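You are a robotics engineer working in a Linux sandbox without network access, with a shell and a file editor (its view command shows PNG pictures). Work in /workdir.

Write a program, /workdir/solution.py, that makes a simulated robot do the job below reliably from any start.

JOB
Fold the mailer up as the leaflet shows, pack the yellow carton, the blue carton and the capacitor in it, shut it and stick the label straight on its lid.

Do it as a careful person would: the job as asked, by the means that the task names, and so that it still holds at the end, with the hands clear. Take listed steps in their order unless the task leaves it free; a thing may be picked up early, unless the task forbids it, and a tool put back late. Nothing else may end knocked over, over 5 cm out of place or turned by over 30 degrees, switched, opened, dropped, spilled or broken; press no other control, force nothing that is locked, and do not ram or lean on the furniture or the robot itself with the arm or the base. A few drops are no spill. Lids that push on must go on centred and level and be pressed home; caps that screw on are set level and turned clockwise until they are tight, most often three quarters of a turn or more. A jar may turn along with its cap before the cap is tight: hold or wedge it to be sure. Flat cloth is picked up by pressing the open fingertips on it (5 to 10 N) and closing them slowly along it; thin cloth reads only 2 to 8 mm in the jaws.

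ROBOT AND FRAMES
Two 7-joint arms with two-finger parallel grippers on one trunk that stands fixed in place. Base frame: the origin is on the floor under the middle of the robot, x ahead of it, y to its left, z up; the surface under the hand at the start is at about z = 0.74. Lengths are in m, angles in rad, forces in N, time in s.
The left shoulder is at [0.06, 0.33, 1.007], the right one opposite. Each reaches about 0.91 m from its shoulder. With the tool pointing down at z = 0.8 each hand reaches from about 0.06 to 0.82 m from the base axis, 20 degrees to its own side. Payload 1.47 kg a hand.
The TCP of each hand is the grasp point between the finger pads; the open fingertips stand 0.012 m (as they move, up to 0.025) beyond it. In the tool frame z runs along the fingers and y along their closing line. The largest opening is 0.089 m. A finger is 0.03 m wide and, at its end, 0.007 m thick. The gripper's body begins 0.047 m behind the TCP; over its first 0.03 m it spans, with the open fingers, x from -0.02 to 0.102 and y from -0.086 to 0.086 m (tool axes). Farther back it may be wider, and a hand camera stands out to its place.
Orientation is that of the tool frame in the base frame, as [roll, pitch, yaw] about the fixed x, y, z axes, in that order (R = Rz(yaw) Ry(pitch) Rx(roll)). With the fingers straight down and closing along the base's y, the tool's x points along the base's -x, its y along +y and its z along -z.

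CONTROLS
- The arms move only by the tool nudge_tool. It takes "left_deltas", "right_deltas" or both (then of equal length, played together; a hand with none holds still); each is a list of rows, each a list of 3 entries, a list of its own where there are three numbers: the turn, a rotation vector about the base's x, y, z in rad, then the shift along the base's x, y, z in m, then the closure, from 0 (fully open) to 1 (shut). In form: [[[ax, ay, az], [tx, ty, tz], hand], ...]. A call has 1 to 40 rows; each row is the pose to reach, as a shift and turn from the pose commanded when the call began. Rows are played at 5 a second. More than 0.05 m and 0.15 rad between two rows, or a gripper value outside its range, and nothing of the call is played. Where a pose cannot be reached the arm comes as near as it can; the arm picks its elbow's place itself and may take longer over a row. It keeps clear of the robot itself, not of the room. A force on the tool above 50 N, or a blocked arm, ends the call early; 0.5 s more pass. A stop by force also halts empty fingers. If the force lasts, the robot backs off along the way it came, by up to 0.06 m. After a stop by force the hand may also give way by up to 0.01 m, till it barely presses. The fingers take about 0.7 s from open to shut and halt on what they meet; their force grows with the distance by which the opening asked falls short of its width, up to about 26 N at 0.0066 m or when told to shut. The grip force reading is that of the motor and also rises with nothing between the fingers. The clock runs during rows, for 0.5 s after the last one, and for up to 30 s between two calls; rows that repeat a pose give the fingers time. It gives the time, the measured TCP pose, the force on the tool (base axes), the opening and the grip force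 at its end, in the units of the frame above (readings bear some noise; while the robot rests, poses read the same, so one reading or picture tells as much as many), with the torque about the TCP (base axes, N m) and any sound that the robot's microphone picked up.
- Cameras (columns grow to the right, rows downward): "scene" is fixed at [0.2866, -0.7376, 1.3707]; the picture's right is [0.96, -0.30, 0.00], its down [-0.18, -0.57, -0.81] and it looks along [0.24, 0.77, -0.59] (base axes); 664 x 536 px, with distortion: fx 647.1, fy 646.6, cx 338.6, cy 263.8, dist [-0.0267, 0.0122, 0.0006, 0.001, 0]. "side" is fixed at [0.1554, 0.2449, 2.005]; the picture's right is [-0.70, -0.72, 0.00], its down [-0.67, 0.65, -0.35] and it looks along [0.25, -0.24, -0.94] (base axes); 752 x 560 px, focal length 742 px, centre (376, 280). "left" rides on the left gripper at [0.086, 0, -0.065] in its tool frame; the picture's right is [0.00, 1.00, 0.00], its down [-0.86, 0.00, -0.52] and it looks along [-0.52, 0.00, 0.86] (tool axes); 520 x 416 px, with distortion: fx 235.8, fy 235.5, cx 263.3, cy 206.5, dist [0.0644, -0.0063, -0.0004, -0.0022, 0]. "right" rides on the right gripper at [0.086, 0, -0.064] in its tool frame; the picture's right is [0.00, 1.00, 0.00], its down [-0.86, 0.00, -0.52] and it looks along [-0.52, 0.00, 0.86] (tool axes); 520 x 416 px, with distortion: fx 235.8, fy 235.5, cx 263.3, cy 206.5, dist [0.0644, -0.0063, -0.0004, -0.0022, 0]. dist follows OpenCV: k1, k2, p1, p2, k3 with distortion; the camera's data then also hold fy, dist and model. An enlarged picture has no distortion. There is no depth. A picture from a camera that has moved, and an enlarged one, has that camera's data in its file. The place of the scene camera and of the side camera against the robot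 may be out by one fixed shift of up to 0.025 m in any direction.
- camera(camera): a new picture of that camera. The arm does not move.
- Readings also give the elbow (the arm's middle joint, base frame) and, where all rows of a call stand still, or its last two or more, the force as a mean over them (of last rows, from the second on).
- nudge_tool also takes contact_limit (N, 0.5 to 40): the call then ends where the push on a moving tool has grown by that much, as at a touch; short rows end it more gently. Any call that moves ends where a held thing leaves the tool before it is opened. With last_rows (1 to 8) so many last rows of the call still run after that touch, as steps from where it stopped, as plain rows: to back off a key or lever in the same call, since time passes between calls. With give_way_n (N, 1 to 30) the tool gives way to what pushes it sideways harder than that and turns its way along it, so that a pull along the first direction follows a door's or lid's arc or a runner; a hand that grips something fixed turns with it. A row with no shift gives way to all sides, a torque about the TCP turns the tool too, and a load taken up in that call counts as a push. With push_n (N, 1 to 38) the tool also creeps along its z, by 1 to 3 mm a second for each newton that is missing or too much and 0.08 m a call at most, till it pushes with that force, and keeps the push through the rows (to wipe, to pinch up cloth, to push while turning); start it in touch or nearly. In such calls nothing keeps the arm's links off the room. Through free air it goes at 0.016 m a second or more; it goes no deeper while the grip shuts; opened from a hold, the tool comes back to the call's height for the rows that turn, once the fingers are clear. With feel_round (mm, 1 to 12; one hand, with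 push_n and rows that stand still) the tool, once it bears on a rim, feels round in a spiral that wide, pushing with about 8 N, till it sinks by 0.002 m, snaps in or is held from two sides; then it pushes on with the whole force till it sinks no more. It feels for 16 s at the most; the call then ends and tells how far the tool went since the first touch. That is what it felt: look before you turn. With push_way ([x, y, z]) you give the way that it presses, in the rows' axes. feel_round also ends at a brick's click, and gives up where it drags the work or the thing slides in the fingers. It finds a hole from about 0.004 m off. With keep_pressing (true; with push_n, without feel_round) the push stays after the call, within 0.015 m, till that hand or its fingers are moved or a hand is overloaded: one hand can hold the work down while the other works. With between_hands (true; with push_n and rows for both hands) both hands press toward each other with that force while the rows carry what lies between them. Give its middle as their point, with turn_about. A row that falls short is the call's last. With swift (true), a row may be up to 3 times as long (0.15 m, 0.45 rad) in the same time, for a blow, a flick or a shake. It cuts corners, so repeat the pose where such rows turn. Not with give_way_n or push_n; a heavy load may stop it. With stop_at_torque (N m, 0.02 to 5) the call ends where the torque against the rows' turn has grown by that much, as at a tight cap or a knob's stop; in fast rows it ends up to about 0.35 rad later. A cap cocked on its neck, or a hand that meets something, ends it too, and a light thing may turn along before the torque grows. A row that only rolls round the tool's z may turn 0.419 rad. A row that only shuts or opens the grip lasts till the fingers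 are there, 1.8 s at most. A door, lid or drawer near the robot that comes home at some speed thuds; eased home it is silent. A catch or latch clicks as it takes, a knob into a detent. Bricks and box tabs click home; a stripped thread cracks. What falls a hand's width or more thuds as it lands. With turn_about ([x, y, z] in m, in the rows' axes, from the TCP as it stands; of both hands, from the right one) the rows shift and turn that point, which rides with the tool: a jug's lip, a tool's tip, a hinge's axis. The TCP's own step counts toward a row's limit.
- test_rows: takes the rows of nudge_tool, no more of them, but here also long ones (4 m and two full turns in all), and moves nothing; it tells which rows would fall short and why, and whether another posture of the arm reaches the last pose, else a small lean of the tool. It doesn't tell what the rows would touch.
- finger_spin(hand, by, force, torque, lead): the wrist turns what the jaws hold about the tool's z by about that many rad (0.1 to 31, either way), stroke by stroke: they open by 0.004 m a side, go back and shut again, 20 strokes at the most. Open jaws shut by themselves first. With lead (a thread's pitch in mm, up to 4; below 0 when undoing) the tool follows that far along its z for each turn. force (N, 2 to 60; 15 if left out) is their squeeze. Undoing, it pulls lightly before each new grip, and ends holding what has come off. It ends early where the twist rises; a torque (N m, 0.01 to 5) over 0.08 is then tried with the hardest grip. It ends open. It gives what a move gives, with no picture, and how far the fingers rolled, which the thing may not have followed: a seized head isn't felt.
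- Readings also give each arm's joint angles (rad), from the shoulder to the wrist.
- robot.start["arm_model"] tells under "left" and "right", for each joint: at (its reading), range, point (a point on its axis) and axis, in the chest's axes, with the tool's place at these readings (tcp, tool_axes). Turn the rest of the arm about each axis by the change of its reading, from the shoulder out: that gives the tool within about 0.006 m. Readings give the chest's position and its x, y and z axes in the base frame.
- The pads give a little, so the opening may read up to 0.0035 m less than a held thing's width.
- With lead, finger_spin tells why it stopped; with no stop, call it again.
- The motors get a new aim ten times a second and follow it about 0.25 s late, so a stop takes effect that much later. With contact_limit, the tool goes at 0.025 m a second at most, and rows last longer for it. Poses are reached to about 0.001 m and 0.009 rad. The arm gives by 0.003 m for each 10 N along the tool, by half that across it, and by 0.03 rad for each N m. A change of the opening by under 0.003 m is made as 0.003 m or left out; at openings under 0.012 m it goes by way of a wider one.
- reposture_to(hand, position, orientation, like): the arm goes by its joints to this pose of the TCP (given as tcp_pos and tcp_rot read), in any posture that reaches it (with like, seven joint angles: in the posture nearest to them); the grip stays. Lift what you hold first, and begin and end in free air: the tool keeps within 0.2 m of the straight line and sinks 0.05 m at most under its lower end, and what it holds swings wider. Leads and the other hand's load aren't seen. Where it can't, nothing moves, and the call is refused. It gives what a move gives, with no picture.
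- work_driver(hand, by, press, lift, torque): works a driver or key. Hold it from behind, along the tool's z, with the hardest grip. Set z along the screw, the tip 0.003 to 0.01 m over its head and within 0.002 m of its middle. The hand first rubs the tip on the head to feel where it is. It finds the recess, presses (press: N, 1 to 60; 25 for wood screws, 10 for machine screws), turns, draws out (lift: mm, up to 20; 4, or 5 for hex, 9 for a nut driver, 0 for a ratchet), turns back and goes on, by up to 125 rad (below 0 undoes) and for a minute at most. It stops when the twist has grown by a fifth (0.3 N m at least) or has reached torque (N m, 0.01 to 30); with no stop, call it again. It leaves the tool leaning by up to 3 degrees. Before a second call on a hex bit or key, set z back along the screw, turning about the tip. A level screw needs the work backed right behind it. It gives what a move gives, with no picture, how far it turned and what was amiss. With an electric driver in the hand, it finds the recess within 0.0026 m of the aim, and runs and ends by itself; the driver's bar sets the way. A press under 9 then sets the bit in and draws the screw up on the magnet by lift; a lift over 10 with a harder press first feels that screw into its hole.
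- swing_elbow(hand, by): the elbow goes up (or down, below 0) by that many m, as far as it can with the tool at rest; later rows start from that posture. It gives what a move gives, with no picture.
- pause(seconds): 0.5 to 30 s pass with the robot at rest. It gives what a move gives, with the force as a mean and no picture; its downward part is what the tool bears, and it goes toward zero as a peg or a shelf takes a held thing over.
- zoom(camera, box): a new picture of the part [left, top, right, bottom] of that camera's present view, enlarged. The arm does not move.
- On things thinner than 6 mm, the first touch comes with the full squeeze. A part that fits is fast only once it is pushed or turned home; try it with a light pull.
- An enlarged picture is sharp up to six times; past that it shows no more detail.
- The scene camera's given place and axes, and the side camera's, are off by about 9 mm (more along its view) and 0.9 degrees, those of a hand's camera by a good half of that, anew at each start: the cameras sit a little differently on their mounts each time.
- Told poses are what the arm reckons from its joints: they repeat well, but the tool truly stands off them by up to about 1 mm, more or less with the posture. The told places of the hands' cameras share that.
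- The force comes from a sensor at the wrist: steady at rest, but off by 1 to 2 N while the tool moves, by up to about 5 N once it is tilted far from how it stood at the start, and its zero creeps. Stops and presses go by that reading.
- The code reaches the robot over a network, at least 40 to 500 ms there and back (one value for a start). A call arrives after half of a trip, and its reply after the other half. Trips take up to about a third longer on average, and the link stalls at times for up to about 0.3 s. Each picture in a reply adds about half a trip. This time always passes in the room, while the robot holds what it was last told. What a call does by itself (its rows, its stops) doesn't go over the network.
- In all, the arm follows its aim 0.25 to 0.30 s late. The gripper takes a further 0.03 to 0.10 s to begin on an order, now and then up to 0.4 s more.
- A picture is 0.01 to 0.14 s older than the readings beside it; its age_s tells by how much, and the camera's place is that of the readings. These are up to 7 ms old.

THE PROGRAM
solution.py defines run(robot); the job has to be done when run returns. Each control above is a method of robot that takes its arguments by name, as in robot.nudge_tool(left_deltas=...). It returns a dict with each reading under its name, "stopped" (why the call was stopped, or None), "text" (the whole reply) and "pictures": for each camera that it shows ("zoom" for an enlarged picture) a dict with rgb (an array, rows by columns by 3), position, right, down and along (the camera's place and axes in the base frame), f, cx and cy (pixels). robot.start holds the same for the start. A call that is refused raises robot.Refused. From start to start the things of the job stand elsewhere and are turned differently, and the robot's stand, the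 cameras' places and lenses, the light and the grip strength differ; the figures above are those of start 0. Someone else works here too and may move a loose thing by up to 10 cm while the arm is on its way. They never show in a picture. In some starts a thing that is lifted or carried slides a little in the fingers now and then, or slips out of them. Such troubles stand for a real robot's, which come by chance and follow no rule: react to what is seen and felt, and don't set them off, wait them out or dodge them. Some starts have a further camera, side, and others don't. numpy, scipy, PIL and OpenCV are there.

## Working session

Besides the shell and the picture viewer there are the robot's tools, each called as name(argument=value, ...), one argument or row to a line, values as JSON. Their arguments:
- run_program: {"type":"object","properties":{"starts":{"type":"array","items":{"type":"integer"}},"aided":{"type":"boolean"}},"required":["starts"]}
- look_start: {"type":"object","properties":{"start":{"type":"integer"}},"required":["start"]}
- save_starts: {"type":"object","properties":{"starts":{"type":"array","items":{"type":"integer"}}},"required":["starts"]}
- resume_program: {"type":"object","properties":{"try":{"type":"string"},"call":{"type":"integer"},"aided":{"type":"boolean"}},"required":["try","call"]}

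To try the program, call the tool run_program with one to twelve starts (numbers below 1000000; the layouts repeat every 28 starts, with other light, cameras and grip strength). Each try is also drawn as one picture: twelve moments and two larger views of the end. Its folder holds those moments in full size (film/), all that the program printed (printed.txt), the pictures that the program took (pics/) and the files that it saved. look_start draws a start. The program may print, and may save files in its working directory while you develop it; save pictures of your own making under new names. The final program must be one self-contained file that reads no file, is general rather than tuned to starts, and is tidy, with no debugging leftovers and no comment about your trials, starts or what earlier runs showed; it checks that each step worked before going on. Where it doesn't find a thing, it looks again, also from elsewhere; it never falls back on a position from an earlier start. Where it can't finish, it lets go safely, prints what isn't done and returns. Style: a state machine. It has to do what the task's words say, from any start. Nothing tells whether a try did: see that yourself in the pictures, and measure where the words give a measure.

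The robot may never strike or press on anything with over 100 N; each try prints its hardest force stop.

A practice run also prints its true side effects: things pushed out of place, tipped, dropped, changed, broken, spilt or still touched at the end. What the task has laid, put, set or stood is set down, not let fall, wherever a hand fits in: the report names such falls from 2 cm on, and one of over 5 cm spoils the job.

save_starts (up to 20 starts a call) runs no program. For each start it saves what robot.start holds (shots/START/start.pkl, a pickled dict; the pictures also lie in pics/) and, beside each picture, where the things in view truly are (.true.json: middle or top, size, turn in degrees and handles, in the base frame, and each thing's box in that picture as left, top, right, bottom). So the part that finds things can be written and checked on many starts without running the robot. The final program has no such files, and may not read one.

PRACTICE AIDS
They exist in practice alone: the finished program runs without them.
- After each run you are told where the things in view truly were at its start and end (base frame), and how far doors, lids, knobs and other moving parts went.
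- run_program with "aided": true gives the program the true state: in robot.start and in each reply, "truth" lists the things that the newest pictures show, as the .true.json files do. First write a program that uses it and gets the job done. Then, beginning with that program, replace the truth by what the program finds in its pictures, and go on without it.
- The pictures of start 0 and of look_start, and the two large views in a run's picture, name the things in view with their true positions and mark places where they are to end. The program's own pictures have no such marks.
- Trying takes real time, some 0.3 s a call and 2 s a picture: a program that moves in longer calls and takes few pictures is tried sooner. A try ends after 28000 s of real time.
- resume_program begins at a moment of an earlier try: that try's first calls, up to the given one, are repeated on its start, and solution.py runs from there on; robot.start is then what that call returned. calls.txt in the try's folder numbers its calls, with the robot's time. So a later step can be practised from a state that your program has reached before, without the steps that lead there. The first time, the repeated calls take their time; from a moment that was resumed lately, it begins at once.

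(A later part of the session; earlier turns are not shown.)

View /workdir/v/a.png

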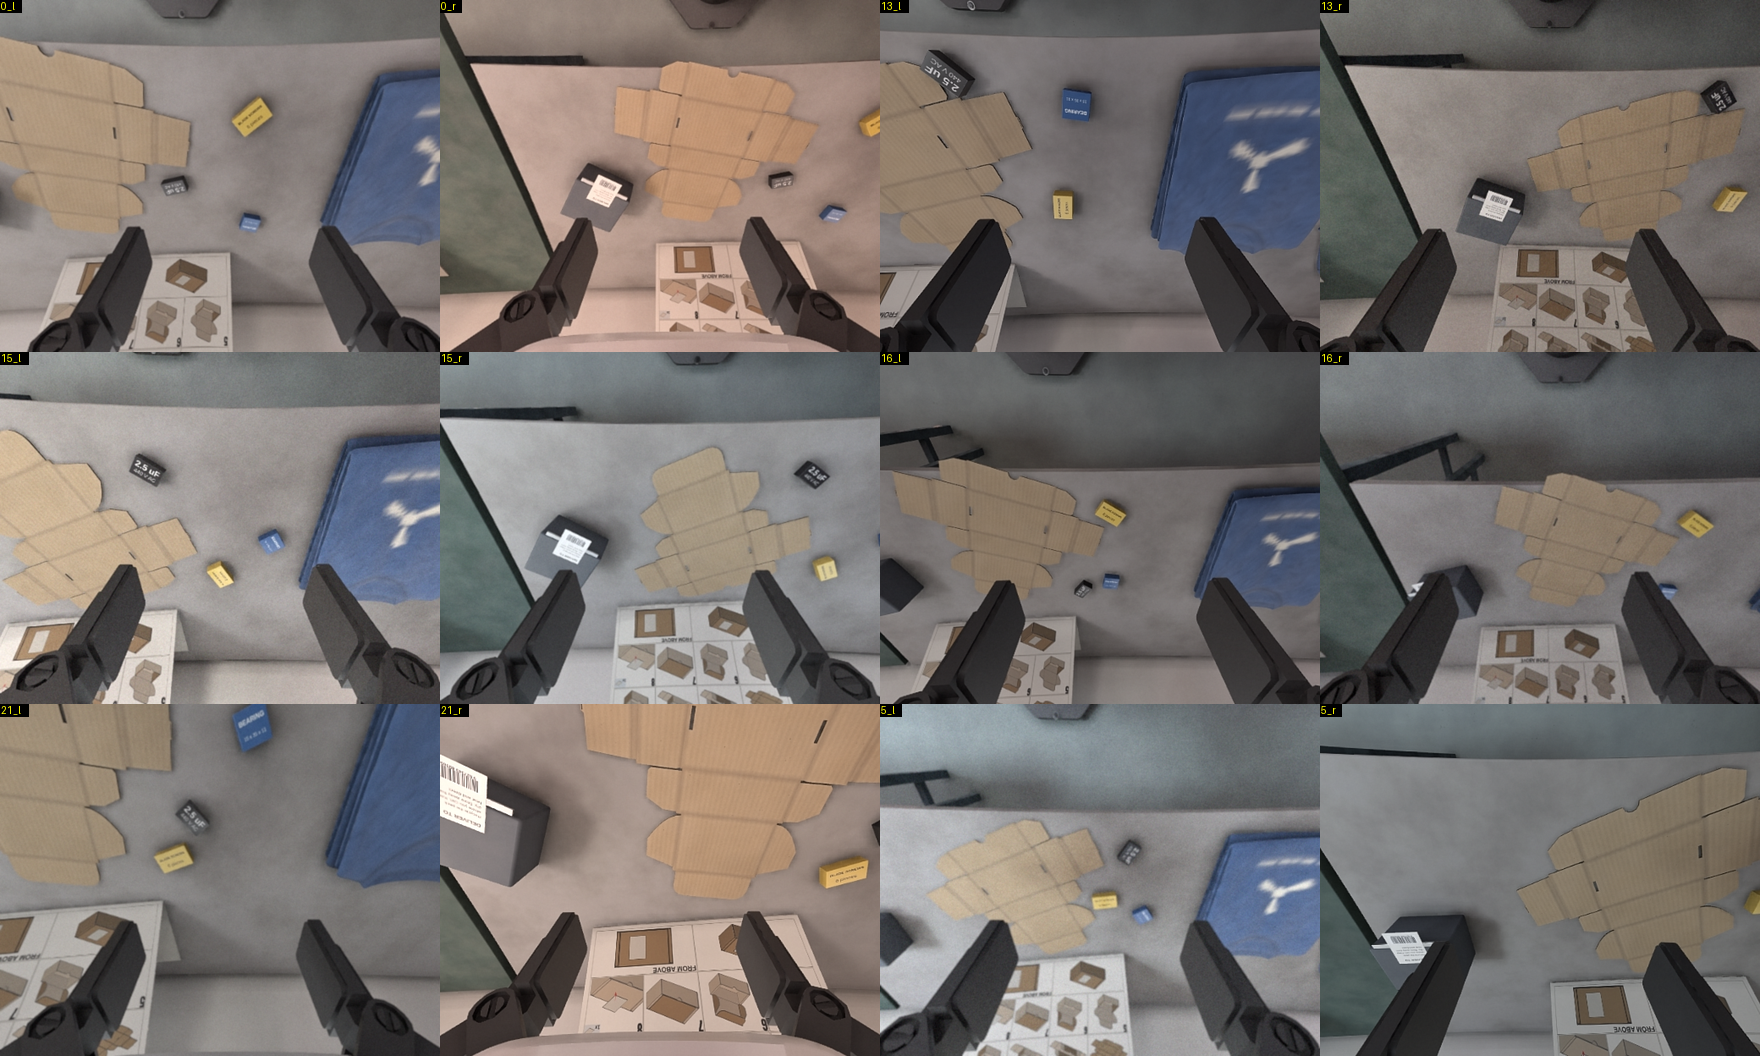

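```bash
cd /workdir; ls dev
```

```text
dbg.py
exp_back.py
exp_ears.py
exp_label.py
exp_lid.py
exp_walls.py
kin.py
lg.sh
lib0.py
lib1.py
mk.sh
model.py
mont.py
motion.py
pics.py
show.sh
steps.py
vis.py
```

```bash
cd /workdir; cat dev/motion.py dev/model.py
```

```text
import numpy as np
from scipy.spatial.transform import Rotation

# Lengths are in mm and angles in degrees; metres and radians appear only at the robot's interface.
HANDS = ('left', 'right')
TABLE_Z = 740.0
FULL_GAP = 89.0
UP = np.array([0.0, 0.0, 1.0])


def sin(a):
    return np.sin(np.radians(a))


def cos(a):
    return np.cos(np.radians(a))


def wrap(a):
    return (a + 180.0) % 360.0 - 180.0


def unit(v):
    v = np.asarray(v, float)
    return v / np.linalg.norm(v)


def turn(vector):
    """Rotation matrix of a rotation vector in degrees."""
    return Rotation.from_rotvec(np.radians(np.asarray(vector, float))).as_matrix()


def yaw_matrix(a):
    return np.array([[cos(a), -sin(a), 0.0], [sin(a), cos(a), 0.0], [0.0, 0.0, 1.0]])


def tip_reach(gap):
    """How far the fingertips stand beyond the TCP at this opening."""
    return np.sqrt(55.0 ** 2 - (gap / 2 - 9.0) ** 2) - 29.9


def spin_and_lean(axes, near):
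    """Splits a hand's orientation into its lean and the spin that lies closest to `near`."""
    back = -axes[:, 2]
    lean = back[:2] / max(np.hypot(*back[:2]), 1e-9) * np.degrees(np.arccos(np.clip(back[2], -1, 1)))
    level = turn([lean[1], -lean[0], 0]) @ axes
    return near + wrap(np.degrees(np.arctan2(level[1, 0], level[0, 0])) - near), lean


class Pose:
    """A hand's pose: where its working point is, how it is turned and how far it is open.

    spin is the bearing of the hand's camera and is not wrapped, so that it also tells which way
    round the wrist has to roll. lean is the tilt of the hand's body, as a horizontal vector.
    point is the working point in tool axes, from the middle between the fingertips.
    """

    def __init__(self, at, spin, lean=(0, 0), gap=0.0, point=(0, 0, 0)):
        self.at = np.array(at, float)
        self.spin = float(spin)
        self.lean = np.array(lean, float)
        self.gap = float(gap)
        self.point = np.array(point, float)

    @property
    def axes(self):
        return turn([-self.lean[1], self.lean[0], 0]) @ yaw_matrix(self.spin) @ np.diag([1.0, -1.0, -1.0])

    @property
    def tcp(self):
        return self.at - self.axes @ (self.point + UP * tip_reach(self.gap))

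    def but(self, **changes):
        return Pose(**{**vars(self), **changes})

    def moved(self, shift):
        return self.but(at=self.at + shift)

    def about(self, point):
        """The same pose, described by another working point."""
        return self.but(at=self.at + self.axes @ (np.asarray(point) - self.point), point=point)

    def turned(self, vector, centre):
        """The pose swung by a rotation vector round a point."""
        spin, lean = spin_and_lean(turn(vector) @ self.axes, self.spin)
        return self.but(at=centre + turn(vector) @ (self.at - centre), spin=spin, lean=lean)

    def toward(self, other, share):
        return Pose(**{k: v + (getattr(other, k) - v) * share for k, v in vars(self).items()})


class Frame:
    """A frame that lies on the table."""

    def __init__(self, x, y, yaw, z=TABLE_Z):
        self.origin = np.array([x, y, z], float)
        self.yaw = float(yaw)
        self.axes = yaw_matrix(yaw)

    def world(self, p):
        return self.origin + np.asarray(p, float) @ self.axes.T

    def local(self, p):
        return (np.asarray(p, float) - self.origin) @ self.axes

    def pose(self, at, spin, lean=(0, 0), gap=0.0, point=(0, 0, 0)):
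        return Pose(self.world(at), spin + self.yaw, self.axes[:2, :2] @ lean, gap, point)


class Arms:
    """Moves the two hands through lists of poses and keeps the latest readings."""

    def __init__(self, robot):
        self.robot = robot
        self.reply = robot.start
        self.aim = {}
        for hand in HANDS:
            self.aim[hand] = self.measured(hand)

    def gap(self, hand):
        return 1000 * self.reply[hand + '_finger_gap']

    def force(self, hand):
        return np.array(self.reply.get(hand + '_mean force', self.reply[hand + '_force']))

    def measured(self, hand):
        axes = Rotation.from_euler('xyz', self.reply[hand + '_tcp_rot']).as_matrix()
        tcp = 1000 * np.array(self.reply[hand + '_tcp_pos'])
        if hand in self.aim:
            near = self.aim[hand].spin
        else:
            side = 1 if hand == 'left' else -1
            heading = np.degrees(np.arctan2(tcp[1] - 330 * side, tcp[0] - 60))
            near = heading + side * np.degrees(self.reply[hand + '_joint angles'][6])
        gap = np.clip(self.gap(hand), 0, FULL_GAP)
        return Pose(tcp + axes[:, 2] * tip_reach(gap), *spin_and_lean(axes, near), gap)

    def resync(self, hand):
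        """Take the measured pose as the commanded one, keeping the opening that was asked for."""
        old, now = self.aim[hand], self.measured(hand)
        tip = now.tcp + now.axes[:, 2] * tip_reach(old.gap)
        self.aim[hand] = now.but(at=tip, gap=old.gap).about(old.point)

    def rows(self, paths, step, swing):
        here = {hand: self.aim[hand] for hand in paths}
        rows = {hand: [] for hand in paths}
        for k in range(max(map(len, paths.values()))):
            goal = {hand: path[min(k, len(path) - 1)] for hand, path in paths.items()}
            count = 1
            for hand, b in goal.items():
                a = here[hand] = here[hand].about(b.point)
                angle = abs(b.spin - a.spin) + np.linalg.norm(b.lean - a.lean)
                way = np.linalg.norm(b.at - a.at) + np.radians(angle) * np.linalg.norm(b.tcp - b.at)
                only_rolls = np.linalg.norm(b.tcp - a.tcp) + np.linalg.norm(b.lean - a.lean) < 1e-3
                count = max(count, abs(b.spin - a.spin) / 23 if only_rolls else max(way / step, angle / swing))
            count = int(np.ceil(count - 1e-6))
            for hand, b in goal.items():
                rows[hand] += [here[hand].toward(b, (i + 1) / count) for i in range(count)]
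            here = goal
        return rows

    def deltas(self, hand, poses):
        start = self.aim[hand]
        return [[Rotation.from_matrix(p.axes @ start.axes.T).as_rotvec().tolist(),
                 ((p.tcp - start.tcp) / 1000).tolist(), float(np.clip(1 - p.gap / FULL_GAP, 0, 1))] for p in poses]

    def move(self, paths, step=36.0, swing=8.0, dwell=0, **options):
        """Play a pose or a list of poses for each hand named. Gives the reason of a stop, or None."""
        paths = {hand: path if isinstance(path, list) else [path] for hand, path in paths.items()}
        rows = {hand: r + r[-1:] * dwell for hand, r in self.rows(paths, step, swing).items()}
        for k in range(0, max(map(len, rows.values())), 40):
            part = {hand: r[k:k + 40] for hand, r in rows.items()}
            self.reply = self.robot.nudge_tool(**{h + '_deltas': self.deltas(h, r) for h, r in part.items()}, **options)
            for hand, r in part.items():
                self.aim[hand] = r[-1]
                if self.reply['stopped']:
                    self.resync(hand)
            if self.reply['stopped']:
                break
        return self.reply['stopped']

    def press(self, hand, force, dwell=5):
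        """Press straight down and keep pressing until this hand is moved."""
        return self.move({hand: self.aim[hand]}, dwell=dwell, push_n=force, push_way=[0, 0, -1], keep_pressing=True)

    def lift_off(self, hand, height=30.0):
        self.move({hand: self.aim[hand].moved(UP * height)}, dwell=1)
        self.resync(hand)

    def wait(self, seconds):
        self.reply = self.robot.pause(seconds=seconds)


# ---------------------------------------------------------------- the mailer
# Its frame: u along the base's long side, v from the front wall to the lid, z up.
CARD = 3.0
HALF_U, HALF_V, WALL = 85.8, 51.6, 59.0
EAR_U, WING_U, LID, TUCK = 82.4, 74.7, 99.8, 52.6
SIDES = {'left': -1, 'right': 1}


def both_halves(half):
    return half + [(-u, v) for u, v in reversed(half)]


def make_panels():
    """name: (parent, a point of the crease, the way the panel lies from it, its flat outline)"""
    notch = [(0.1, -99.8), (7.6, -102.8), (10.9, -110.6)]
    ear = [(82.4, 54.6), (125.6, 54.7), (129.9, 58.9), (129.9, 92.7), (105.3, 107.0), (82.4, 108.5)]
    wing = [(74.7, 112.8), (82.0, 113.9), (92.8, 118.3), (106.6, 129.8), (117.6, 144.2), (124.8, 155.7),
            (125.0, 186.0), (74.7, 204.0)]
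    tuck = [(70.1, 210.2), (70.1, 242.6), (67.6, 250.6), (64.1, 256.2), (57.0, 261.0), (49.9, 262.8)]
    panels = {
        'base': (None, (0, 0), (0, 1), both_halves([(85.8, -51.6), (85.8, 51.6)])),
        'front': ('base', (0, -51.6), (0, -1), both_halves(notch + [(83.0, -110.6), (83.0, -51.6)])),
        'back': ('base', (0, 51.6), (0, 1), both_halves([(83.0, 51.6), (83.0, 110.4)])),
        'lid': ('back', (0, 110.4), (0, 1), both_halves([(75.3, 110.4), (75.3, 210.2)])),
        'tuck': ('lid', (0, 210.2), (0, 1), both_halves(tuck))}
    for side, s in SIDES.items():
        for name, parent, u, outline in (
                ('front ear', 'front', EAR_U, [(a, -b) for a, b in ear]),
                ('back ear', 'back', EAR_U, ear),
                ('wing', 'lid', WING_U, wing),
                ('outer', 'base', HALF_U, [(85.8, -53.1), (144.9, -53.1), (144.9, 53.1), (85.8, 53.1)]),
                ('top', side + ' outer', 144.9, [(144.9, -49.1), (151.4, -48.8), (151.4, 48.8), (144.9, 49.1)]),
                ('inner', side + ' top', 151.4, [(151.4, -48.8), (208.9, -46.0), (208.9, 46.0), (151.4, 48.8)])):
            panels[f'{side} {name}'] = (parent, (s * u, 0), (s, 0), [(s * a, b) for a, b in outline])
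    return panels


PANELS = make_panels()


def panel_placements(angles):
    """For each panel, the turn and shift that take its points from the flat blank to these folds."""
    placed = {'base': (np.eye(3), np.zeros(3))}
    for name, (parent, crease, way, _) in PANELS.items():
        if parent:
            crease = np.array([*crease, CARD / 2])
            fold = turn(angles.get(name, 0.0) * np.array([way[1], -way[0], 0.0]))
            axes, shift = placed[parent]
            placed[name] = axes @ fold, shift + axes @ (crease - fold @ crease)
    return placed


class Mailer:
    """Where the mailer lies and how far each of its creases is folded."""

    def __init__(self, frame, angles=()):
        self.frame = frame
        self.angles = {name: 0.0 for name in PANELS if name != 'base'}
        self.angles.update(angles)

    def folded(self, changes):
        return Mailer(self.frame, {**self.angles, **changes})

    def place(self, panel, flat):
        """A point of the flat blank, in the mailer's frame as it is folded now."""
        axes, shift = panel_placements(self.angles)[panel]
        return np.asarray(flat, float) @ axes.T + shift

    def inward(self, panel):
        """The way a panel moves when it is folded further."""
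        return panel_placements(self.angles)[panel][0][:, 2]
```

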